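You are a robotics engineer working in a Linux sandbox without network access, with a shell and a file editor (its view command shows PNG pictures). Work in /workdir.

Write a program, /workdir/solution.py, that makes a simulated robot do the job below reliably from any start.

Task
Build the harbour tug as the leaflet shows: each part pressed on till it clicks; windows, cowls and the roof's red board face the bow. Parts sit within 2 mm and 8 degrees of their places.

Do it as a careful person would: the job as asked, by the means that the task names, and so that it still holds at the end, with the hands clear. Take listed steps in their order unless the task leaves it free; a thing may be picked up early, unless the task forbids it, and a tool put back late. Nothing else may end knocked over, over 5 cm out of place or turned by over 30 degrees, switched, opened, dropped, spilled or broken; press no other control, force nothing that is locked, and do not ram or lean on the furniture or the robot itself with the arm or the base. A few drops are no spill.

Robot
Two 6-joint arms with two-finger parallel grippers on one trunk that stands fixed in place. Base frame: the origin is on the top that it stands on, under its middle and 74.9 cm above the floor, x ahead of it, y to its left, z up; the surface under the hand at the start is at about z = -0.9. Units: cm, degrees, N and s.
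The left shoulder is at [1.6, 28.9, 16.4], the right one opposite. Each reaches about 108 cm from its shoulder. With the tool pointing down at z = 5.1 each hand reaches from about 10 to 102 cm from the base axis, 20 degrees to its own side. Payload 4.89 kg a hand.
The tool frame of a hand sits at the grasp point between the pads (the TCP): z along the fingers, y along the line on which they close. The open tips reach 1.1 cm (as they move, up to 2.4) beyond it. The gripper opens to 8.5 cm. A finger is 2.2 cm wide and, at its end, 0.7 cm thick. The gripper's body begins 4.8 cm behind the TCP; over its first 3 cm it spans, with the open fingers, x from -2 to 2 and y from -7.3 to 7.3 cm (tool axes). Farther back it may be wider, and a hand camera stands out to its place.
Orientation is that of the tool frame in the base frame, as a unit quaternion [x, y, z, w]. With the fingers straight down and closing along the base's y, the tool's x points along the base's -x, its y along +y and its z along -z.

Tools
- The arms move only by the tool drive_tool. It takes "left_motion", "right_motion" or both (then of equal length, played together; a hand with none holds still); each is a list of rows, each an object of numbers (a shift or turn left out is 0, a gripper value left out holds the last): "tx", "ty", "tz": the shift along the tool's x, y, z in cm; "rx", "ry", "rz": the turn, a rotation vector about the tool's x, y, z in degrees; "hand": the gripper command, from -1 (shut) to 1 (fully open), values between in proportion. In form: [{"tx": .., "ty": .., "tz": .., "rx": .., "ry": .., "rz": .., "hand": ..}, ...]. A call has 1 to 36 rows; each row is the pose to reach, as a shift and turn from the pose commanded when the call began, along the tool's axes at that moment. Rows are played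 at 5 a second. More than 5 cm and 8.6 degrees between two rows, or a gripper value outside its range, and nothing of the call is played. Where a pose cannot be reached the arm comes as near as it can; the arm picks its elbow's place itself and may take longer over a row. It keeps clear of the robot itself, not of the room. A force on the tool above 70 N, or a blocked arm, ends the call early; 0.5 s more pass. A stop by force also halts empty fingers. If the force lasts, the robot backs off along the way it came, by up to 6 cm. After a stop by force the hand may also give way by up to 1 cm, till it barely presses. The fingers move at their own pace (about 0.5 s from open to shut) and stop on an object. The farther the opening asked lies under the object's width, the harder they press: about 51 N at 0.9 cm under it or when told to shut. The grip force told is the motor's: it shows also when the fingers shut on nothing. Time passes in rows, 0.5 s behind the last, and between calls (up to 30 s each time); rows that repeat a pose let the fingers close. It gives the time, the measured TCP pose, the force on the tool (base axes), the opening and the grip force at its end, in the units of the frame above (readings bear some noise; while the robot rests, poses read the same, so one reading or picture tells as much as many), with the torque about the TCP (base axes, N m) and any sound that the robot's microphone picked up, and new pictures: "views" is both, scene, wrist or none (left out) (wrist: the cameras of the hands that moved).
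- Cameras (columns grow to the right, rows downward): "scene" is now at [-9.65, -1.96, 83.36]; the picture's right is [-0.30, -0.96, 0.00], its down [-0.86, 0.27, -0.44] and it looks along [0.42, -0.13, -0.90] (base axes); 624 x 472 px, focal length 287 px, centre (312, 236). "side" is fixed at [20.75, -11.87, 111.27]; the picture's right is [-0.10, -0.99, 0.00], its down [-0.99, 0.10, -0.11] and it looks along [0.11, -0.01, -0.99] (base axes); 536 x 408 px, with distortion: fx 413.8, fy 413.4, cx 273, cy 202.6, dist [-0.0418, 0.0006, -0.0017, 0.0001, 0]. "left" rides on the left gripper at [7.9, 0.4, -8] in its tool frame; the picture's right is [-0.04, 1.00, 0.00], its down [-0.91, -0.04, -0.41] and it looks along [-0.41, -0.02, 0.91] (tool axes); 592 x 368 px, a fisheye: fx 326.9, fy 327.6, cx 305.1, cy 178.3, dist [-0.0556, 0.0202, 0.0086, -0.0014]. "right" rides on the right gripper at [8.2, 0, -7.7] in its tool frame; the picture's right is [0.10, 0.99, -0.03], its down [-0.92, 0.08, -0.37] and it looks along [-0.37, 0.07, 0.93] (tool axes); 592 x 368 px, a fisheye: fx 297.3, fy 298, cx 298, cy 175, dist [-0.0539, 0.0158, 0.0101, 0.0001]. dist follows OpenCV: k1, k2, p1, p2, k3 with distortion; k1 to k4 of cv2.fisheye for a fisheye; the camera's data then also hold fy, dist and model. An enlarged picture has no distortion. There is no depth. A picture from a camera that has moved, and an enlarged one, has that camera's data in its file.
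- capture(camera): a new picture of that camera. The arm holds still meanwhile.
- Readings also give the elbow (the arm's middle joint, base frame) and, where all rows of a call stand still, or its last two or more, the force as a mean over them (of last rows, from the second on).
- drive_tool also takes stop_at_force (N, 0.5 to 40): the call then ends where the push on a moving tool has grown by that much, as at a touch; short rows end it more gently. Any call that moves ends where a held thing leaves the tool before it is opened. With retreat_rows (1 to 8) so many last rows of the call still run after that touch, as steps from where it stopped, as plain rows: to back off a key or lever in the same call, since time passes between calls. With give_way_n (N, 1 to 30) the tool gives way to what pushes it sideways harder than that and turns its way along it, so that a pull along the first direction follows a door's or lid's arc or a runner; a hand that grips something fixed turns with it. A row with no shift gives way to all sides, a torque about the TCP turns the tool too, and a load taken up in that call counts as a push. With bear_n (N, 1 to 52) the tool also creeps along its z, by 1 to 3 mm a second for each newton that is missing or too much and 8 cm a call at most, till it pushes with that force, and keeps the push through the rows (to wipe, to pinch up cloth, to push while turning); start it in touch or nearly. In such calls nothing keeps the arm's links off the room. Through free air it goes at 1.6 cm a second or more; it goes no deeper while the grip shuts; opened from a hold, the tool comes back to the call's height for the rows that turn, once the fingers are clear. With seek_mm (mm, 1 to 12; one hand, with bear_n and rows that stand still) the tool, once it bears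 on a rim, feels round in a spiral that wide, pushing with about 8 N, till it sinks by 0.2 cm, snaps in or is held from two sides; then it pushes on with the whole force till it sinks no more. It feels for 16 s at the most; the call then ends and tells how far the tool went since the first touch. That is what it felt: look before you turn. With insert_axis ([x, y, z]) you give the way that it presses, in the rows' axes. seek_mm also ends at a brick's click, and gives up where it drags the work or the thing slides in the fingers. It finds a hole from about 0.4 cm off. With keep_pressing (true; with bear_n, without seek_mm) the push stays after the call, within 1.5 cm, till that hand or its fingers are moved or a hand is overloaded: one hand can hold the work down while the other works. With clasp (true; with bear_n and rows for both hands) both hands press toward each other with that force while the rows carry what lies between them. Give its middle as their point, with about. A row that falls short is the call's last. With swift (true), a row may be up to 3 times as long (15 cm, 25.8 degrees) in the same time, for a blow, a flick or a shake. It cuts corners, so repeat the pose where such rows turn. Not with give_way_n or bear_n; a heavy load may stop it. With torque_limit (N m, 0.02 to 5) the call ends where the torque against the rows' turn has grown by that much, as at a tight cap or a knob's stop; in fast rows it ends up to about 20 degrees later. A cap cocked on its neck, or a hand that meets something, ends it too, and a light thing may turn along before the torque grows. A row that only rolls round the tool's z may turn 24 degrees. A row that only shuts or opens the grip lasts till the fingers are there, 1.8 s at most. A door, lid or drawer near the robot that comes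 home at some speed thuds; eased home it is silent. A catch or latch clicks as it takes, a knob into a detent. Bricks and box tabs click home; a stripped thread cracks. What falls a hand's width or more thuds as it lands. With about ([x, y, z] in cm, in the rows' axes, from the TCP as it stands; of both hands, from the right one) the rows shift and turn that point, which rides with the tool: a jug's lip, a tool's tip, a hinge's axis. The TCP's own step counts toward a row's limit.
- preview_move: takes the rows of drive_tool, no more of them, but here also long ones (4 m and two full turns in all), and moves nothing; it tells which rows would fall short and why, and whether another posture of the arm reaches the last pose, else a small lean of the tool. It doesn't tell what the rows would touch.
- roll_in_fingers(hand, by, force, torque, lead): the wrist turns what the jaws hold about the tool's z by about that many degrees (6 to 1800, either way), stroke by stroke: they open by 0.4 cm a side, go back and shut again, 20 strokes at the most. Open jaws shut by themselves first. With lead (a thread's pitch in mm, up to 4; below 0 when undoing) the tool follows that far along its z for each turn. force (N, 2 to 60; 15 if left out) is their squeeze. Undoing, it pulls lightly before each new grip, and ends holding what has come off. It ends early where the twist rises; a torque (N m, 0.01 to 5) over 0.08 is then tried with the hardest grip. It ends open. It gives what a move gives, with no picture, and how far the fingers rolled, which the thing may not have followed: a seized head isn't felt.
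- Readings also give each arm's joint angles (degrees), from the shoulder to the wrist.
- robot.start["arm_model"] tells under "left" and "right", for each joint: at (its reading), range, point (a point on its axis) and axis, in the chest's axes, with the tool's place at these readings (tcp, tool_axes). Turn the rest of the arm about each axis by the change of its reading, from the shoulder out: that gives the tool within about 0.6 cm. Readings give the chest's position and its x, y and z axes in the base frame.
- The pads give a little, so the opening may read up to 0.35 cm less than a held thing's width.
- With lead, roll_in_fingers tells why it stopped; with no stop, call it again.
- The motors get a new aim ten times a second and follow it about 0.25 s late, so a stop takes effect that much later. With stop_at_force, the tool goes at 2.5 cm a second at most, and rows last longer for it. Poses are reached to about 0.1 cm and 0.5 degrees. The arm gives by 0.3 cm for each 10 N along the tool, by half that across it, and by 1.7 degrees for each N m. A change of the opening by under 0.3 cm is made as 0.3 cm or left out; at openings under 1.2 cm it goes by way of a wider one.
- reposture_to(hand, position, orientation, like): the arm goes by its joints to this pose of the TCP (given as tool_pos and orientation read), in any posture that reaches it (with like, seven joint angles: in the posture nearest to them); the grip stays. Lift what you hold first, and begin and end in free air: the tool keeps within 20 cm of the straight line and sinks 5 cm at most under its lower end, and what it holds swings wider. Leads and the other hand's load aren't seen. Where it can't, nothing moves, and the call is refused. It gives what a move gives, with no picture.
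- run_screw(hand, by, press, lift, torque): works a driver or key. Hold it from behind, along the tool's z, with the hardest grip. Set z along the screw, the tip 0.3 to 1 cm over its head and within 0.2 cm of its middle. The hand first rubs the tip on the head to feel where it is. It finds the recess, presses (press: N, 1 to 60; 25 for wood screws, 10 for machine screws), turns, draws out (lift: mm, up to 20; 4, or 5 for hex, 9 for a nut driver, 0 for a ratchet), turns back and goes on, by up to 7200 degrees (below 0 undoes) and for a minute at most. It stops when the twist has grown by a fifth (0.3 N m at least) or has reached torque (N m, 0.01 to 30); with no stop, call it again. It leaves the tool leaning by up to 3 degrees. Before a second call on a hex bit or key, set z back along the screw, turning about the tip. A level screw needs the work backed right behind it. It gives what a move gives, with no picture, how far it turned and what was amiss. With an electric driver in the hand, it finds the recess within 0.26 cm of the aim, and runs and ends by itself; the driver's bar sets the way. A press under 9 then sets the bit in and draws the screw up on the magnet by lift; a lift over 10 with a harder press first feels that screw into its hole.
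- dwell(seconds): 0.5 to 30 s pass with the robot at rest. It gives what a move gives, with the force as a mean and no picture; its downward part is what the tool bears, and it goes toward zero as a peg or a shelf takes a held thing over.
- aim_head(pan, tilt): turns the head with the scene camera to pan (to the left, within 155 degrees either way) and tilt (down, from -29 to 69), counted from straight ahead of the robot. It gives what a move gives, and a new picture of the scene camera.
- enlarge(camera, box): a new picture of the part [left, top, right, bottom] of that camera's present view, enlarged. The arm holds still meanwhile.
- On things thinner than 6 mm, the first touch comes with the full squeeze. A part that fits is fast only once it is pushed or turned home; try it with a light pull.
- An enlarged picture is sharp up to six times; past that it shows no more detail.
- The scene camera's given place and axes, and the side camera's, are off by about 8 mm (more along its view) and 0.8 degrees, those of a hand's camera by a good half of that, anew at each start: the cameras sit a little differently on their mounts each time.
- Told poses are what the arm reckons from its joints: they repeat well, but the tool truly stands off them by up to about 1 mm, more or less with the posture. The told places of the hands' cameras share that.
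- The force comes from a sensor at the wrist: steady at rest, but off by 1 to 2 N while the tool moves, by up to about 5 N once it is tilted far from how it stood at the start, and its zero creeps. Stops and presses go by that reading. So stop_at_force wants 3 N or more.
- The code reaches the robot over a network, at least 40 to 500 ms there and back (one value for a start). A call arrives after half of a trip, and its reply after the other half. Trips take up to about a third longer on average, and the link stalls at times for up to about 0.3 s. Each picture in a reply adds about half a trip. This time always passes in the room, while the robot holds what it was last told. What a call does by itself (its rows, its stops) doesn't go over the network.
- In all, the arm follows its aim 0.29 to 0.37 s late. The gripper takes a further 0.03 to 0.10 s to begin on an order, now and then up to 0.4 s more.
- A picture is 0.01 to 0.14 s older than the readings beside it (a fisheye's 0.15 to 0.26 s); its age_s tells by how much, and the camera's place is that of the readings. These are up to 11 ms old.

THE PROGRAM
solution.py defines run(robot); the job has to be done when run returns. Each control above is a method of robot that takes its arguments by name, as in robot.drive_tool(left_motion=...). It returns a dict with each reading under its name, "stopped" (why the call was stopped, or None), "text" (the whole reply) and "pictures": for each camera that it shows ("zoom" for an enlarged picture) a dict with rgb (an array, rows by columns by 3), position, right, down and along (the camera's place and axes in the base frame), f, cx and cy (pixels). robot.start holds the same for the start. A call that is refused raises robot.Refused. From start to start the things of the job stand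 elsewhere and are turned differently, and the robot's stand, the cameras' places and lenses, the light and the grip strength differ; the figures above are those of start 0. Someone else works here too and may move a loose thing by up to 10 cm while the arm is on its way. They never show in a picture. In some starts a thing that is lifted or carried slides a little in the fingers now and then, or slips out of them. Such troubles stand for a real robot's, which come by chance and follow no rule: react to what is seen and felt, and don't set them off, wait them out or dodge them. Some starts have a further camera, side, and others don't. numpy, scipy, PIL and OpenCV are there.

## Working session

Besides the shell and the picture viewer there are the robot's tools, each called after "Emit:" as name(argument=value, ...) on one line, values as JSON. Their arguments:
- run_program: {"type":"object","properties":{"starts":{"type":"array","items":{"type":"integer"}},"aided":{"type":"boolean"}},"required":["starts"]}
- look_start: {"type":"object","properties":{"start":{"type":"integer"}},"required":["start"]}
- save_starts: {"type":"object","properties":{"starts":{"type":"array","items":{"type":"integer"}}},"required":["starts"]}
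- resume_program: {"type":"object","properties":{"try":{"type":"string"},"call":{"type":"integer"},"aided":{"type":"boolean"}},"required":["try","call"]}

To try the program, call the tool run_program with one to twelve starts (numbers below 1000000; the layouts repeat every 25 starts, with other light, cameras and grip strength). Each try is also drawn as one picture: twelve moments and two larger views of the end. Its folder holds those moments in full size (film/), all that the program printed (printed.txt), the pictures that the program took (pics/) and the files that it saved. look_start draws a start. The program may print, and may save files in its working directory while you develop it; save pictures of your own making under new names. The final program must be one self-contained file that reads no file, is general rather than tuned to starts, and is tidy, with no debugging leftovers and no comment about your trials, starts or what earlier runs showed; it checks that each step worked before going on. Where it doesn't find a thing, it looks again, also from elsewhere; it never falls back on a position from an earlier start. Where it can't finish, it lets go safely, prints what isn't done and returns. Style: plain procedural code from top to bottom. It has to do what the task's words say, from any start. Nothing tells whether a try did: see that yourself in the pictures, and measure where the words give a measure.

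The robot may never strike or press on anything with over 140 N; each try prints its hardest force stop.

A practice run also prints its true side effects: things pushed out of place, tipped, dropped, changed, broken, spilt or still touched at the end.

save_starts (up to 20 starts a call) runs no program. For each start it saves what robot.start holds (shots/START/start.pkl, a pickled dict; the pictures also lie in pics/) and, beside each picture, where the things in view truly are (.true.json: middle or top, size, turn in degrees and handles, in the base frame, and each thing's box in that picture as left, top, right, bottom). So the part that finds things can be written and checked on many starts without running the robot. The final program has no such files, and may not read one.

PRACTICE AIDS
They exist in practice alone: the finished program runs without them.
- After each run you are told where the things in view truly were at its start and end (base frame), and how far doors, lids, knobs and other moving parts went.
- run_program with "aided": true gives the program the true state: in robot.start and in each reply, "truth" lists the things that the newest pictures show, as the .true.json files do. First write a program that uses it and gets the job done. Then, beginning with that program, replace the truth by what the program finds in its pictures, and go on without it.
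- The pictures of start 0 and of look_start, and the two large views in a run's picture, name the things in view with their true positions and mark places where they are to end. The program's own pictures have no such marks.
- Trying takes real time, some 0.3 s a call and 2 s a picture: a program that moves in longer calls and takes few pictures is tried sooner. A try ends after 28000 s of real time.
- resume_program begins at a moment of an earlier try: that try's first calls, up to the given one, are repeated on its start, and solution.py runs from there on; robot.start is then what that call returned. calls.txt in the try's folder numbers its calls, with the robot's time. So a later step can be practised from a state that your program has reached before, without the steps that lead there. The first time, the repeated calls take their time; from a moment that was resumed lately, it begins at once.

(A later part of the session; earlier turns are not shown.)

```bash
cd /workdir && ls && wc -l src/*.py && cat src/a_geom.py src/b_shapes.py src/c_kit.py
```

```text
ba.py
ba2.py
base.py
d7.pkl
dev0.py
dump.py
ex.py
ex2.py
ex3.py
ex4.py
exbase.py
fitkit.py
kin.py
kit0.py
kitfit.pkl
lib.py
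mock.py
ov.py
p0.txt
pics
runs
shots
showlog.py
solution.py
src
start0
t1.py
t10.py
t2.py
t3.py
t4.py
t5.py
t6.py
t7.py
t8.py
t9.py
util.py
   78 src/a_geom.py
   41 src/b_shapes.py
   87 src/c_kit.py
   55 src/d_model.py
  104 src/e_edges.py
  154 src/f_arm.py
   66 src/g_room.py
  154 src/h_move.py
  208 src/i_look.py
  142 src/j_colour.py
  158 src/k_find.py
 1247 total
"""Builds the harbour tug from its loose parts, step by step as the leaflet shows.

Lengths are in cm, angles in degrees, forces in N. A pose is a 4 x 4 matrix.
"""
from itertools import product
from types import SimpleNamespace as Record

import cv2
import numpy as np
from numpy.linalg import inv, norm
from scipy.optimize import least_squares, linear_sum_assignment
from scipy.spatial import ConvexHull
from scipy.spatial.distance import cdist
from scipy.spatial.transform import Rotation

X, Y, Z = np.eye(3)
RANDOM = np.random.default_rng(0)

# All that is known about the robot and the things around it.
world = Record()


# ---------------------------------------------------------------- poses

def unit(v):
    v = np.asarray(v, float)
    return v / (norm(v, axis=-1, keepdims=True) + 1e-12)


def pose(axes, origin):
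    """A pose, or a stack of them, from rotation matrices and origins."""
    axes, origin = np.asarray(axes, float), np.asarray(origin, float)
    out = np.zeros(np.broadcast_shapes(axes.shape[:-2], origin.shape[:-1]) + (4, 4))
    out[..., :3, :3], out[..., :3, 3], out[..., 3, 3] = axes, origin, 1
    return out


def shift(v):
    return pose(np.eye(3), v)


def turn(axis, degrees):
    vector = np.radians(degrees)[..., None] * np.asarray(axis, float)
    axes = Rotation.from_rotvec(vector.reshape(-1, 3)).as_matrix()
    return pose(axes.reshape(vector.shape[:-1] + (3, 3)), np.zeros(3))


def nudge(step, about):
    """The motion that turns by step[3:] (radians) about a point and shifts by step[:3]."""
    axes = Rotation.from_rotvec(step[..., 3:]).as_matrix()
    return pose(axes, about + step[..., :3] - axes @ about)


def carry(T, points):
    """Points (n x 3) as moved by a pose, or by each of a stack of poses."""
    return points @ T[..., :3, :3].swapaxes(-1, -2) + T[..., None, :3, 3]


def spot(T, point):
    return T[..., :3, :3] @ np.asarray(point, float) + T[..., :3, 3]


def rotation_vector(T):
    return Rotation.from_matrix(T[..., :3, :3]).as_rotvec(degrees=True)


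def angle(a, b):
    return np.degrees(np.arccos(np.clip((unit(a) * unit(b)).sum(-1), -1, 1)))


def swing(a, b):
    """The shortest turn that takes direction a to direction b."""
    axis = np.cross(a, b)
    if norm(axis) < 1e-6:
        axis = np.cross(a, X if abs(a[0]) < .9 else Y)
    return turn(unit(axis), angle(a, b))


# ---------------------------------------------------------------- the kit
# A shape is a list of convex solids, each a colour and its corners. A part's frame lies in
# the middle of its socket's mouth, with x to the bow and z up.

CORNERS = np.array(list(product((-1., 1.), repeat=3)))
DIRECTIONS = unit([np.tan(np.radians(a)) for a in product(range(-45, 46, 15), repeat=3) if 45 in np.abs(a)])


def block(colour, hx, hy, low, high, x=0, y=0):
    return [(colour, CORNERS * (hx, hy, (high - low) / 2) + (x, y, (high + low) / 2))]


def turned(colour, profile, axis='z', at=(0, 0, 0), sides=20):
    """A solid of revolution from pairs of radius and height."""
    a = np.arange(sides) * 2 * np.pi / sides
    points = np.vstack([np.c_[r * np.cos(a), r * np.sin(a), 0 * a + h] for r, h in profile])
    return [(colour, points[:, {'x': [2, 1, 0], 'y': [1, 2, 0], 'z': [0, 1, 2]}[axis]] + at)]


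def mirrored(colour, points):
    """A solid from the corners of one quarter of it."""
    return [(colour, np.vstack([np.multiply(points, (a, b, 1)) for a in (1, -1) for b in (1, -1)]))]


def pair(solids, mirror=(1, -1, 1)):
    return solids + [(colour, points * mirror) for colour, points in solids]


def cheeks(colour, outline, inner, outer):
    return pair([(colour, np.array([(s * x, y, z) for x, z in outline for s in (1, -1) for y in (inner, outer)]))])


def round_peg(r, x, y, z):
    return turned('peg', [(r, 0), (r, PEG - CHAMFER), (r - CHAMFER, PEG)], at=(x, y, z))


def square_peg(hx, hy, x, y, z):
    (_, points), = mirrored('peg', [(hx, hy, 0), (hx, hy, PEG - CHAMFER), (hx - CHAMFER, hy - CHAMFER, PEG)])
    return [('peg', points + (x, y, z))]


def round_socket(r):
    return turned('hole', [(r, -.005), (r, .05)])


def square_socket(hx, hy):
    return block('hole', hx, hy, -.005, .05)


def side_light(colour):
    return turned(colour, [(.66, 0), (.66, 1.83)]) + turned('brass', [(.69, 1.83), (.69, 1.98), (.19, 2.33)])


PEG, CHAMFER = .59, .125
DECK_HEIGHT, BOARD_HEIGHT = 4.1, .9
HULL_PEGS = (pair(round_peg(.34, -16.33, 1.86, 0)) + round_peg(.34, 15.81, 0, 0)
             + square_peg(.98, 1.96, -12.41, 0, 0) + square_peg(.88, 1.76, -8, 0, 0)
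             + pair(square_peg(.88, .35, -2.33, 4.41, 0)) + square_peg(6.37, 2.06, 2.08, 0, 0)
             + square_peg(.54, 1.28, 12.27, 0, 0))
PLINTH = block('brown', 20.3, 7.62, -DECK_HEIGHT, -2.93, .09) + block('water', 19.76, 7.05, -2.93, -2.58, .09)
RAIL = np.array([(-18.28, 0), (-18, 1.67), (-17, 3.32), (-16, 4.18), (-15, 4.69), (-13.5, 5.11), (-12, 5.34),
                 (-8, 5.57), (0, 5.67), (4, 5.57), (7, 5.34), (10, 4.83), (12, 4.28), (14, 3.5), (16, 2.44),
                 (17.5, 1.31), (18.25, .55), (18.38, 0)])
RAIL_HEIGHT, RAIL_WIDTH = .61, .34

# Per kind of part: its solids, the marks that are painted on them, and in how many ways it fits its
# peg (0 for a round part).
KIT = {
    'bollard': (turned('black', [(.66, 0), (.66, 1.77)]) + turned('black', [(.78, 1.77), (.78, 2.1), (.48, 2.25)]),
                round_socket(.38), 0),
    'life raft': (block('slate', 1.26, .73, 0, .86) + turned('white', [(.71, -1.36), (.71, 1.36)], 'x', (0, 0, 1.55)),
                  pair(turned('red', [(.73, .61), (.73, .77)], 'x', (0, 0, 1.55)), (-1, 1, 1))
                  + square_socket(.93, .42), 2),
    'windlass': (block('red', .98, 1.7, 0, .92) + cheeks('red', [(.92, .92), (.66, 2.2), (.35, 2.42)], 1.32, 1.7)
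                 + turned('black', [(.54, -1.32), (.54, 1.32)], 'y', (0, 0, 1.71)),
                 square_socket(.59, 1.32), 2),
    'hatch': (block('slate', 1.55, 2.53, 0, 1.27) + square_peg(.39, 1.27, 0, 0, 1.27),
              pair(block('black', .11, 2.37, 1, 1.31, 1.27), (-1, 1, 1)) + square_socket(1.04, 2.02), 2),
    'winch': (block('green', 1.36, 2.24, 0, .95) + cheeks('green', [(1.28, .95), (1, 2.73), (.63, 3.02)], 1.86, 2.24)
              + turned('rope', [(.8, -1.86), (.8, 1.86)], 'y', (0, 0, 1.98)),
              square_socket(.94, 1.82), 2),
    'lifeboat': (block('brown', .65, 1.66, 0, .84)
                 + mirrored('orange', [(0, 2.95, 2.07), (.74, 2.05, 2.07), (1.07, .77, 2.07), (0, .7, 2.24),
                                       (0, 2, 2.2), (0, 2.81, 1.35), (.65, 1.96, 1.23), (.95, .65, 1.2), (0, 1.7, .8)]),
                 square_socket(.44, 1.33), 2),
    'deckhouse': (block('white', 7.34, 2.73, 0, 2.69) + pair(block('white', 1.26, 1.1, 2.34, 2.69, 4.31, 3.79))
                  + square_peg(1.57, 1.57, 4.51, 0, 2.69) + round_peg(.88, -1.18, 0, 2.69)
                  + pair(square_peg(.35, .35, -5.69, 1.76, 2.69)) + pair(round_peg(.34, 4.31, 4.02, 2.69)),
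                  pair(block('brown', .5, .02, .02, 2.17, .34, 2.73)) + square_socket(6.43, 2.12), 1),
    'cowl': (block('white', .62, .62, 0, 1.35) + turned('white', [(.47, 1.35), (.47, 2.7)])
             + turned('white', [(.25, -.6), (.56, -.31), (.63, .2), (.72, .58)], 'x', (0, 0, 3.04)),
             turned('red', [(.63, .55), (.63, .63)], 'x', (0, 0, 3.04)) + square_socket(.41, .41), 1),
    'red light': (side_light('red'), round_socket(.39), 0),
    'green light': (side_light('lime'), round_socket(.39), 0),
    'wheelhouse': (block('teak', 2.14, 2.14, 0, 2.69) + square_peg(1.57, 1.57, 0, 0, 2.69),
                   pair(block('glass', .5, .02, 1.21, 2.27, 1.37, 2.14) + block('glass', .5, .02, 1.21, 2.27, 0, 2.14)
                        + block('glass', .02, .5, 1.21, 2.27, 2.14, 1.24))
                   + block('glass', .02, .5, 1.21, 2.27, 2.14) + square_socket(1.63, 1.63), 1),
    'smokestack': (turned('yellow', [(1.46, 0), (1.46, 3.91)]) + round_peg(.78, 0, 0, 3.91),
                   turned('red', [(1.48, 2.55), (1.48, 3.32)]) + round_socket(.95), 0),
    'roof': (block('white', 2.54, 2.54, 0, 1.06) + square_peg(.34, .34, -1.47, 0, 1.06) + round_peg(.34, 1.47, 0, 1.06),
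             block('red', .24, 2.25, .03, 1.08, 2.32) + square_socket(1.63, 1.63), 1),
    'crown': (turned('black', [(1.57, 0), (1.57, 1.24)]), turned('black', [(1.09, 1), (1.09, 1.27)]) + round_socket(.85), 0),
    'beacon': (turned('slate', [(.7, 0), (.7, 1.27)]) + turned('amber', [(.61, 1.27), (.6, 1.87), (.38, 2.25)]),
               round_socket(.41), 0),
    'mast': (block('yellow', .62, .62, 0, 1.53) + turned('yellow', [(.35, 1.53), (.18, 7.61)], sides=12)
             + turned('brass', [(.24, 7.61), (.24, 8.05), (.17, 8.13)], sides=12)
             + turned('yellow', [(.12, -1.76), (.12, 1.76)], 'y', (0, 0, 5.66), 12),
             square_socket(.41, .41), 2),
}

# The leaflet's steps: each part, what it stands on, and its place there.
LEAFLET = [
    [('bollard', 'hull', (-16.33, 1.86, 0)), ('bollard', 'hull', (-16.33, -1.86, 0)), ('bollard', 'hull', (15.81, 0, 0))],
    [('life raft', 'hull', (-2.33, 4.41, 0)), ('life raft', 'hull', (-2.33, -4.41, 0))],
    [('windlass', 'hull', (12.27, 0, 0)), ('hatch', 'hull', (-12.41, 0, 0))],
    [('winch', 'hull', (-8, 0, 0)), ('lifeboat', 'hatch', (0, 0, 1.27))],
    [('deckhouse', 'hull', (2.08, 0, 0))],
    [('cowl', 'deckhouse', (-5.69, 1.76, 2.69)), ('cowl', 'deckhouse', (-5.69, -1.76, 2.69))],
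    [('red light', 'deckhouse', (4.31, 4.02, 2.69)), ('green light', 'deckhouse', (4.31, -4.02, 2.69))],
    [('wheelhouse', 'deckhouse', (4.51, 0, 2.69)), ('smokestack', 'deckhouse', (-1.18, 0, 2.69))],
    [('roof', 'wheelhouse', (0, 0, 2.69)), ('crown', 'smokestack', (0, 0, 3.91))],
    [('beacon', 'roof', (1.47, 0, 1.06)), ('mast', 'roof', (-1.47, 0, 1.06))],
]


# ---------------------------------------------------------------- models
```

```bash
cd /workdir && cat src/d_model.py src/e_edges.py src/f_arm.py src/g_room.py
```

```text
def faces_and_edges(points):
    """A convex solid's triangles with their planes, and its edges with the two triangles that meet there."""
    hull = ConvexHull(points)
    edges = [(*np.delete(corners, k), i, j)
             for i, corners in enumerate(hull.simplices) for k, j in enumerate(hull.neighbors[i])
             if i < j and hull.equations[i, :3] @ hull.equations[j, :3] < .9999]
    return hull.simplices, hull.equations, np.array(edges)


def cast(model, start, ends):
    """For each line from start to an end, the share of its length at which it enters each solid."""
    height = model.planes[:, :3] @ start + model.planes[:, 3]
    rate = (ends - start) @ model.planes[:, :3].T + 1e-12
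    t = -height / rate
    enter = np.maximum.reduceat(np.where(rate < 0, t, -np.inf), model.first_plane, axis=1)
    leave = np.minimum.reduceat(np.where(rate > 0, t, np.inf), model.first_plane, axis=1)
    return np.where((enter < leave) & (leave > 0), enter, np.inf)


def build_model(solids, scale=1., spacing=.12):
    """Samples a shape's edges and surface, for matching it to pictures."""
    planes, edge, skin, bounds = [], [], [], []
    patch = sum(ConvexHull(points * scale).area for _, points in solids) / 2000
    for number, (_, points) in enumerate(solids):
        points = points * scale
        triangles, faces, edges = faces_and_edges(points)
        planes.append(np.unique(faces.round(4), axis=0))
        bounds.append((points.min(0), points.max(0)))
        for a, b, i, j in edges:
            along = points[b] - points[a]
            count = int(norm(along) / spacing + RANDOM.random())
            edge += [(*points[a] + along * (k + .5) / count, *unit(along), *faces[i, :3], *faces[j, :3], number)
                     for k in range(count)]
        a, b, c = points[triangles].swapaxes(0, 1)
        area = norm(np.cross(b - a, c - a), axis=1).cumsum() / 2
        marks = np.arange(.5, area[-1] / patch)
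        k = np.searchsorted(area, marks * patch)
        u, v = np.sqrt(marks * .7549 % 1)[:, None], (marks * .5698 % 1)[:, None]
        skin.append(np.c_[a[k] * (1 - u) + u * (b[k] * (1 - v) + c[k] * v), faces[k, :3], 0 * k + number])
    edge, skin = np.array(edge), RANDOM.permutation(np.vstack(skin))
    corners = np.vstack([points for _, points in solids]) * scale
    model = Record(planes=np.vstack(planes), first_plane=np.cumsum([0] + [len(p) for p in planes[:-1]]),
                   solids=[(colour, points * scale) for colour, points in solids], bounds=np.array(bounds),
                   corners=corners[ConvexHull(corners).vertices], middle=(corners.min(0) + corners.max(0)) / 2,
                   edge=edge[:, :3], tangent=edge[:, 3:6], flanks=edge[:, 6:12].reshape(-1, 2, 3),
                   edge_solid=edge[:, 12].astype(int))
    model.radius = norm(corners - model.middle, axis=1).max()
    model.crease = angle(model.flanks[:, 0], model.flanks[:, 1]) > 35
    outside = (skin[:, :3] + .005 * skin[:, 3:6]) @ model.planes[:, :3].T + model.planes[:, 3]
    skin = skin[np.maximum.reduceat(outside, model.first_plane, axis=1).min(1) > 0]
    model.skin, model.normal, model.skin_solid = skin[:, :3], skin[:, 3:6], skin[:, 6].astype(int)
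    model.area = len(skin) * patch
    return model


# ---------------------------------------------------------------- fitting models to edges

HALF = 12


def to_pixels(view, points):
    """Pixel places of points that are given in the camera's frame."""
    return points[..., :2] / np.maximum(points[..., 2:], .1) * view.f + view.centre


def pixels(view, points):
    return to_pixels(view, (points - view.pose[:3, 3]) @ view.pose[:3, :3])


def sample(image, at):
    at = at.astype(np.float32)
    return cv2.remap(image, at[..., 0], at[..., 1], cv2.INTER_LINEAR, borderMode=cv2.BORDER_REPLICATE)


def blurred(view, sigma):
    sigma = 2 ** (round(2 * np.log2(max(sigma, 1))) / 2)
    if sigma not in view.blurs:
        view.blurs[sigma] = cv2.GaussianBlur(np.sqrt(view.rgb.astype(np.float32) + 10), (0, 0), sigma)
    return view.blurs[sigma], sigma


def trace(model, T, view, reach, others=(), most=350):
    """Edge strength in a picture along short lines across the model's visible edges.

    Each line has 2 * HALF + 1 samples and spans the reach to either side. slope tells by how many
    samples each edge moves for a nudge of the model about its middle.
    """
    local = inv(view.pose) @ T
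    eye = inv(local)[:3, 3]
    facing = np.einsum('nkj,nj->nk', model.flanks, unit(eye - model.edge)) > 0
    k = np.flatnonzero(np.where(model.crease, facing.any(1), facing[:, 0] != facing[:, 1]))
    at = to_pixels(view, carry(local, model.edge[k]))
    k = k[((at > 4) & (at < np.array(view.rgb.shape[1::-1]) - 5)).all(1)]
    k = k[np.linspace(0, len(k) - 1, min(len(k), 2 * most)).astype(int)]
    proud = model.edge[k] + .012 * unit(model.flanks[k].sum(1)) + .05 * unit(eye - model.edge[k])
    seen = cast(model, eye, proud).min(1) > 1
    for other, U in others:
        into = inv(U) @ T
        seen &= cast(other, spot(into, eye), carry(into, proud)).min(1) > 1
    k = k[seen]
    if len(k) == 0:
        return None
    points = carry(local, model.edge[k])
    at = to_pixels(view, points)
    along = unit(to_pixels(view, points + .01 * model.tangent[k] @ local[:3, :3].T) - at)
    across = along[:, ::-1] * (1, -1)
    pitch = max(reach * view.f / points[:, 2].mean() / HALF, .5)
    image, sigma = blurred(view, pitch)
    line = at[:, None] + across[:, None] * pitch * np.arange(-HALF, HALF + 1)[:, None]
    a, b, c, d = (sample(image, line + sigma * (i * across + 1.5 * j * along)[:, None])
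                  for i in (1, -1) for j in (1, -1))
    contrast = np.maximum(norm(a + b - c - d, axis=2) - norm(a - b + c - d, axis=2), 0) / 2
    normal = np.c_[across, -(across * points[:, :2]).sum(1) / points[:, 2]] @ view.pose[:3, :3].T
    normal *= view.f / points[:, 2:] / pitch
    lever = (model.edge[k] - model.middle) @ T[:3, :3].T
    return Record(index=k, at=at, across=across, pitch=pitch, strength=contrast / (contrast + 1.),
                  slope=np.c_[normal, np.cross(lever, normal)])


def nearest_edges(strength, expected, width):
    """Per line, the place of the edge that best matches the expected place, and how well it does."""
    left, mid, right = strength[:, :-2], strength[:, 1:-1], strength[:, 2:]
    place = np.arange(1 - HALF, HALF) + np.clip((right - left) / (4 * mid - 2 * left - 2 * right + 1e-6), -.5, .5)
    merit = mid * ((mid >= left) & (mid > right)) * np.exp(-.5 * ((place - expected[:, None]) / width) ** 2)
    best = np.arange(len(merit)), merit.argmax(1)
    return place[best], merit[best]


def fit_edges(model, T, views, slack, reaches, others=()):
    """Moves a model onto its edges in the views; slack is how far each of the six axes is expected to be off.

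    Returns the pose and the share of the visible edges that the pictures bear out.
    """
    stiffness, total, support = np.diag(1 / np.square(slack)), np.zeros(6), 0.
    for reach in reaches:
        traces = [t for t in (trace(model, T, view, reach, others) for view in views) if t]
        if not traces:
            return T, 0.
        slope, strength = np.vstack([t.slope for t in traces]), np.vstack([t.strength for t in traces])
        table = np.pad(strength, ((0, 0), (1, 1))).ravel()
        rows = np.arange(len(slope)) * (2 * HALF + 3)
        step, spread = np.zeros(6), inv(slope.T @ slope / len(slope) / (.3 * HALF) ** 2 + stiffness)
        for _ in range(6):
            steps = RANDOM.multivariate_normal(step, spread, 500, method='eigh', check_valid='ignore')
            steps[:2] = step, np.zeros(6)
            merit = table[np.clip(steps @ slope.T + HALF + 1.5, 0, 2 * HALF + 2).astype(np.int32) + rows].mean(1)
            merit -= .002 * np.square((steps + total) / slack).sum(1)
            elite = steps[np.argsort(-merit)[:25]]
            step = elite[0]
            spread = (elite - step).T @ (elite - step) / 40
        for width in (2, 1.5, 1.5):
            place, merit = nearest_edges(strength, slope @ step, width)
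            weighted = slope.T * merit * 40 / len(slope)
            step = np.linalg.solve(weighted @ slope + stiffness, weighted @ place - stiffness @ total)
        T, total = nudge(step, spot(T, model.middle)) @ T, total + step
        support = np.minimum(merit / .25, 1).mean()
    return T, support


# ---------------------------------------------------------------- the arms and what is in their way
# A box is a pose whose three axes are stretched to its half sizes.

SIDE = {'left': 1, 'right': -1}
OTHER = {'left': 'right', 'right': 'left'}
DOWN = pose(np.diag([-1., 1, -1]), np.zeros(3))
BASE_X, BASE_Y, SHOULDER_Z = 6., 42., 16.4
UPPER_ARM, FOREARM, WRIST_ASIDE, WRIST_AHEAD, HAND = 42.5, 39.2, 13.4, 10., 24.2
JOINT_RANGE = np.array([(-120, 120), (-85, 105), (14, 160), (-60, 265), (12, 166), (-171, 171)])
FULL_OPENING, PAD_HALF, PAD_LENGTH = 8.53, 1.1, 3.75


def chain(link, start, end, count, radius):
    return [(link, *point, radius) for point in np.linspace(start, end, count)]


# Balls that cover the left arm: link, middle in the link's frame, radius.
BALLS = np.array(chain(0, (0, 0, -13), (0, 0, -13), 1, 8.2) + chain(0, (0, 0, -8), (0, 0, 2), 3, 6.4)
                 + chain(0, (0, -6, 0), (0, -15.5, 0), 3, 6.6) + chain(1, (0, -13.8, 6), (0, -13.8, 37), 7, 5.3)
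                 + chain(2, (0, -15.5, 0), (0, -.7, 0), 4, 6.6) + chain(2, (0, -.7, 6), (0, -.7, 34), 7, 4.4)
                 + chain(3, (0, 1.5, 0), (0, -9, 0), 4, 4.5) + chain(3, (-2.5, -13.4, 0), (6, -13.4, 0), 3, 4.5)
                 + chain(4, (0, 0, -26.5), (0, 0, -13), 5, 4.3))
BASE_BALLS, LOWER_BALLS, WRIST_BALLS = slice(0, 4), slice(0, 18), slice(29, None)


def link_frames(hand, q):
    """Frames of turret, upper arm, forearm, wrist and tool for joint angles (... x 6)."""
    m, q = SIDE[hand], np.moveaxis(np.asarray(q, float), -1, 0)
    turret = shift((BASE_X, m * BASE_Y, SHOULDER_Z)) @ turn(Z, -m * q[0])
    upper = turret @ turn(Y, q[1])
    fore = upper @ shift(UPPER_ARM * Z) @ turn(Y, q[2])
    wrist = fore @ shift(FOREARM * Z) @ turn(Y, -q[3])
    tool = (wrist @ shift((WRIST_AHEAD, -m * WRIST_ASIDE, 0)) @ turn(X, m * (q[4] - 90)) @ turn(Z, m * q[5])
            @ DOWN @ shift(HAND * Z))
    return np.stack([turret, upper, fore, wrist, tool], -3)


def tool_at(hand, q):
    return link_frames(hand, q)[..., 4, :, :]


def joints_for(hand, T):
    """Joint angles, elbow up, for tool poses; NaN where a pose is out of reach."""
    m = SIDE[hand]
    x, y, z = np.moveaxis(spot(T, -HAND * Z) - (BASE_X, m * BASE_Y, SHOULDER_Z), -1, 0)
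    out = np.sqrt(np.maximum(x * x + y * y - WRIST_ASIDE ** 2, 0))
    heading = np.degrees(np.arctan2(y, x) + np.arctan2(m * WRIST_ASIDE, out))
    R = turn(Z, -heading) @ T @ DOWN
    pitch, roll = np.arctan2(R[..., 0, 2], R[..., 2, 2]), np.arctan2(R[..., 1, 0], R[..., 1, 1])
    lean = -np.arcsin(np.clip(R[..., 1, 2], -1, 1))
    u, v = out - WRIST_AHEAD * np.cos(pitch), z + WRIST_AHEAD * np.sin(pitch)
    elbow = np.arccos(np.clip((u * u + v * v - UPPER_ARM ** 2 - FOREARM ** 2) / (2 * UPPER_ARM * FOREARM), -1, 1))
    shoulder = np.arctan2(u, v) - np.arctan2(FOREARM * np.sin(elbow), UPPER_ARM + FOREARM * np.cos(elbow))
    q = np.stack([-m * heading, *np.degrees([shoulder, elbow, shoulder + elbow - pitch, np.pi / 2 + m * lean, m * roll])], -1)
    fine = ((q >= JOINT_RANGE[:, 0]) & (q <= JOINT_RANGE[:, 1])).all(-1) & (out > 12)
    return np.where(fine[..., None], q, np.nan)


def ball_middles(hand, frames):
    links = frames[..., BALLS[:, 0].astype(int), :3, :]
    return np.einsum('...bij,bj->...bi', links, np.c_[BALLS[:, 1:4] * (1, SIDE[hand], 1), np.ones(len(BALLS))])


def box(low, high):
    low, high = np.asarray(low, float), np.asarray(high, float)
    return pose(np.eye(3) * np.abs(high - low)[..., None] / 2, (low + high) / 2)


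def bar(start, end, side, half_side, half_other):
    """A box between two points."""
    along = np.subtract(end, start) / 2
    return pose(np.c_[along, side * half_side, unit(np.cross(along, side)) * half_other], start + along)


def grown(boxes, margin):
    out = boxes.copy()
    out[..., :3, :3] *= 1 + margin / norm(boxes[..., :3, :3], axis=-2, keepdims=True)
    return out


def tip_reach(opening):
    """How far the finger tips lie beyond the grasp point."""
    return np.sqrt(5.75 ** 2 - (opening / 2 - .57) ** 2) - 3.3


def finger_boxes(narrow, wide):
    """The room that the fingers take up between two openings."""
    a, b, near, far = narrow / 2, wide / 2, tip_reach(wide), tip_reach(narrow)
    finger = np.array([box((-PAD_HALF, a, near - PAD_LENGTH), (PAD_HALF, b + .78, far)),
                       box((-.8, a + .7, near - PAD_LENGTH), (.8, b + 1.35, far - .6)),
                       bar((0, b + .9, near - 1.25), (0, b + 2.7, near - 4.6), X, 1.1, .55),
                       box((-1.5, a + .05, near - 6), (1.5, b + 2.9, far - 3.6)),
                       bar((0, b + 2.2, near - 5), (0, 6.2, -8), X, 2, 1.1)])
    return np.concatenate([finger, turn(Z, 180) @ finger])


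PALM = np.array([box((-2.2, -4, -10), (2.2, 4, -4.6)), box((-2.2, -7.5, -9.7), (2.2, 7.5, -6.5)),
                 box((-6, -3.2, -12.5), (3.9, 3.2, -7.4)), box((3.5, -2.1, -12.5), (10.4, 2.3, -7))])


def hand_boxes(narrow, wide):
    return np.concatenate([finger_boxes(narrow, wide), PALM])


def point_gaps(points, boxes):
    """Distances from points (... x 3) to each of the boxes."""
    half = norm(boxes[:, :3, :3], axis=1)
    axes = boxes[:, :3, :3] / half[:, None]
    local = points @ axes.transpose(1, 0, 2).reshape(3, -1) - np.einsum('bi,bij->bj', boxes[:, :3, 3], axes).ravel()
    return norm(np.maximum(np.abs(local.reshape(points.shape[:-1] + half.shape)) - half, 0), axis=-1)


def near_boxes(points, radius, boxes):
    low, high = points.min(0) - radius, points.max(0) + radius
    span = np.abs(boxes[:, :3, :3]).sum(2)
    return boxes[((boxes[:, :3, 3] + span > low) & (boxes[:, :3, 3] - span < high)).all(1)]


def box_gaps(T, boxes, fixed, far):
    """For each of the poses T, the gap (up to far) between boxes that ride on it and fixed boxes."""
    gaps = np.full(len(T), float(far))
    for own in boxes:
        live = np.flatnonzero(gaps > -1)
        if not len(live):
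            break
        moved, radius = T[live] @ own, norm(own[:3, :3]) + far
        near = near_boxes(moved[:, :3, 3], radius, fixed)
        i, j = np.nonzero(point_gaps(moved[:, :3, 3], near) < radius)
        a, b = moved[i, :3, :3].swapaxes(1, 2), near[j, :3, :3].swapaxes(1, 2)
        axes = unit(np.concatenate([a, b, np.cross(a[:, :, None], b[:, None]).reshape(-1, 9, 3)], 1))
        spans = np.abs(axes @ np.concatenate([a, b, (moved[i] - near[j])[:, None, :3, 3]], 1).swapaxes(1, 2))
        apart = np.where(norm(axes, axis=2) > .5, spans[..., 6] - spans[..., :6].sum(2), -np.inf)
        np.minimum.at(gaps, live[i], apart.max(1))
    return gaps


def arm_gaps(hand, frames, load, fixed, other_balls, far):
    """Gaps of the arm to fixed boxes, to itself and to the other arm; load is the boxes that ride on the tool."""
    middles, radii = ball_middles(hand, frames), BALLS[:, 4]
    gaps = np.full(len(frames), float(far))
    for b in range(7, len(BALLS)):
        near = near_boxes(middles[:, b], radii[b] + far + 1, fixed)
        gaps = np.minimum(gaps, point_gaps(middles[:, b], near).min(1, initial=99) - radii[b] - 1)
        gaps = np.minimum(gaps, (cdist(middles[:, b], other_balls) - radii).min(1) - radii[b] - 3)
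    apart = norm(middles[:, WRIST_BALLS, None] - middles[:, None, LOWER_BALLS], axis=3) - radii[LOWER_BALLS]
    gaps = np.minimum(gaps, (apart.min(2) - radii[WRIST_BALLS]).min(1) - 2.3)
    balls = np.concatenate([middles[:, :25], np.broadcast_to(other_balls, middles.shape)], 1)
    local = (balls - frames[:, 4, None, :3, 3]) @ frames[:, 4, :3, :3]
    reach = np.r_[radii[:25], radii] + 1.7
    i, j = np.nonzero(norm(local + 4 * Z, axis=2) < reach + 16 + far)
    np.minimum.at(gaps, i, point_gaps(local[i, j], load).min(1) - reach[j])
    return gaps


def hull_solids():
    """The hull without its pegs: plinth, body and rail."""
    line = np.c_[RAIL, np.zeros(len(RAIL))]
    out = np.cross(Z, unit(np.gradient(line, axis=0))) * RAIL_WIDTH / 2
    out[[0, -1]] = -X * RAIL_WIDTH / 2, X * RAIL_WIDTH / 2
    posts = np.stack([line + side * out + height * Z for side in (1, -1) for height in (0, RAIL_HEIGHT)], 1)
    rail = pair([('white', posts[k:k + 2].reshape(-1, 3)) for k in range(len(line) - 1)])
    outline = np.vstack([line, line * (1, -1, 1)])
    body = [('black', np.vstack([outline - .05 * Z, outline * .9 - 2.6 * Z])), ('deck', np.vstack([outline, outline - .1 * Z]))]
    return PLINTH + body + rail


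def hull_boxes():
    line = np.c_[RAIL, np.full(len(RAIL), (RAIL_HEIGHT - 2.6) / 2)]
    sides = [bar(a * mirror, b * mirror, Z, (RAIL_HEIGHT + 2.6) / 2, RAIL_WIDTH / 2 + .03)
             for a, b in zip(line, line[1:]) for mirror in ((1, 1, 1), (1, -1, 1))]
    deck = [box((a[0], -(a[1] + b[1]) / 2, -2.6), (b[0], (a[1] + b[1]) / 2, 0)) for a, b in zip(line, line[1:])]
    rest = [box(points.min(0), points.max(0)) for _, points in PLINTH + HULL_PEGS]
    return pose(np.eye(3) * world.scale, np.zeros(3)) @ np.array(sides + deck + rest)


ROBOT_BOXES = np.array([box((-6, -6, -2), (6, 6, 16)), box((-14, -4, 16), (4, 4, 90))]
                       + [box((-3.2, m * 32.8, -2), (15.2, m * 51.2, .3)) for m in (1, -1)])


def bench_boxes(slack):
    """Table, walls, shelf and its brackets, seen from the hull's place on the bench; slack is the doubt about it."""
    brackets = [bar((44, y, 50), (20, y, 68), Y, 2 + slack, 1.5) for y in (46, -50)]
    return np.array([box((-60, -90, -20), (60, 120, -DECK_HEIGHT * world.scale - BOARD_HEIGHT)),
                     box((43.5, -90, -20), (60, 120, 120)), box((-60, -90, -20), (60, slack - 61, 120)),
                     box((13.5, -90, 64.5), (60, 120, 120))] + brackets)


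def leaflet_boxes(left, right):
    """The leaflet and its stand, from the ends of its lower edge."""
    side = unit(left - right)
    back, middle, half = np.cross(side, Z), (left + right) / 2, norm(left - right) / 2 + .5
    return np.array([bar(middle + (1 + behind) * back, middle + 17 * back + 26 * Z, side, half, 1.2) for behind in (0, 5, 10)])


def part_boxes(kind):
    bounds = world.kit[kind].bounds[:len(KIT[kind][0])]
    return box(bounds[:, 0], bounds[:, 1])


def obstacles(without=None):
    """Boxes round all that the arms have to keep clear of."""
    loose = [part.pose @ part_boxes(part.kind) for part in world.loose if part is not without]
    built = [world.hull @ seat.pose @ part_boxes(seat.kind) for seat in world.seats if seat.filled]
    return np.concatenate([ROBOT_BOXES, *world.room.values(), world.hull @ world.hull_boxes, *loose, *built])


def clearance(hand, q, load, fixed, far=2.5):
    """How far arm, hand and load stay from everything, for each set of joint angles."""
    gaps = np.full(len(q), -9.)
    k = np.flatnonzero(np.isfinite(q[:, 0]))
    if len(k):
        frames = link_frames(hand, q[k])
        gaps[k] = box_gaps(frames[:, 4], load, fixed, far)
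        frames, k = frames[gaps[k] > -1], k[gaps[k] > -1]
    if len(k):
        other = ball_middles(OTHER[hand], link_frames(OTHER[hand], world.rest[OTHER[hand]]))
        gaps[k] = np.minimum(gaps[k], arm_gaps(hand, frames, load, fixed, other, far))
    return gaps
```

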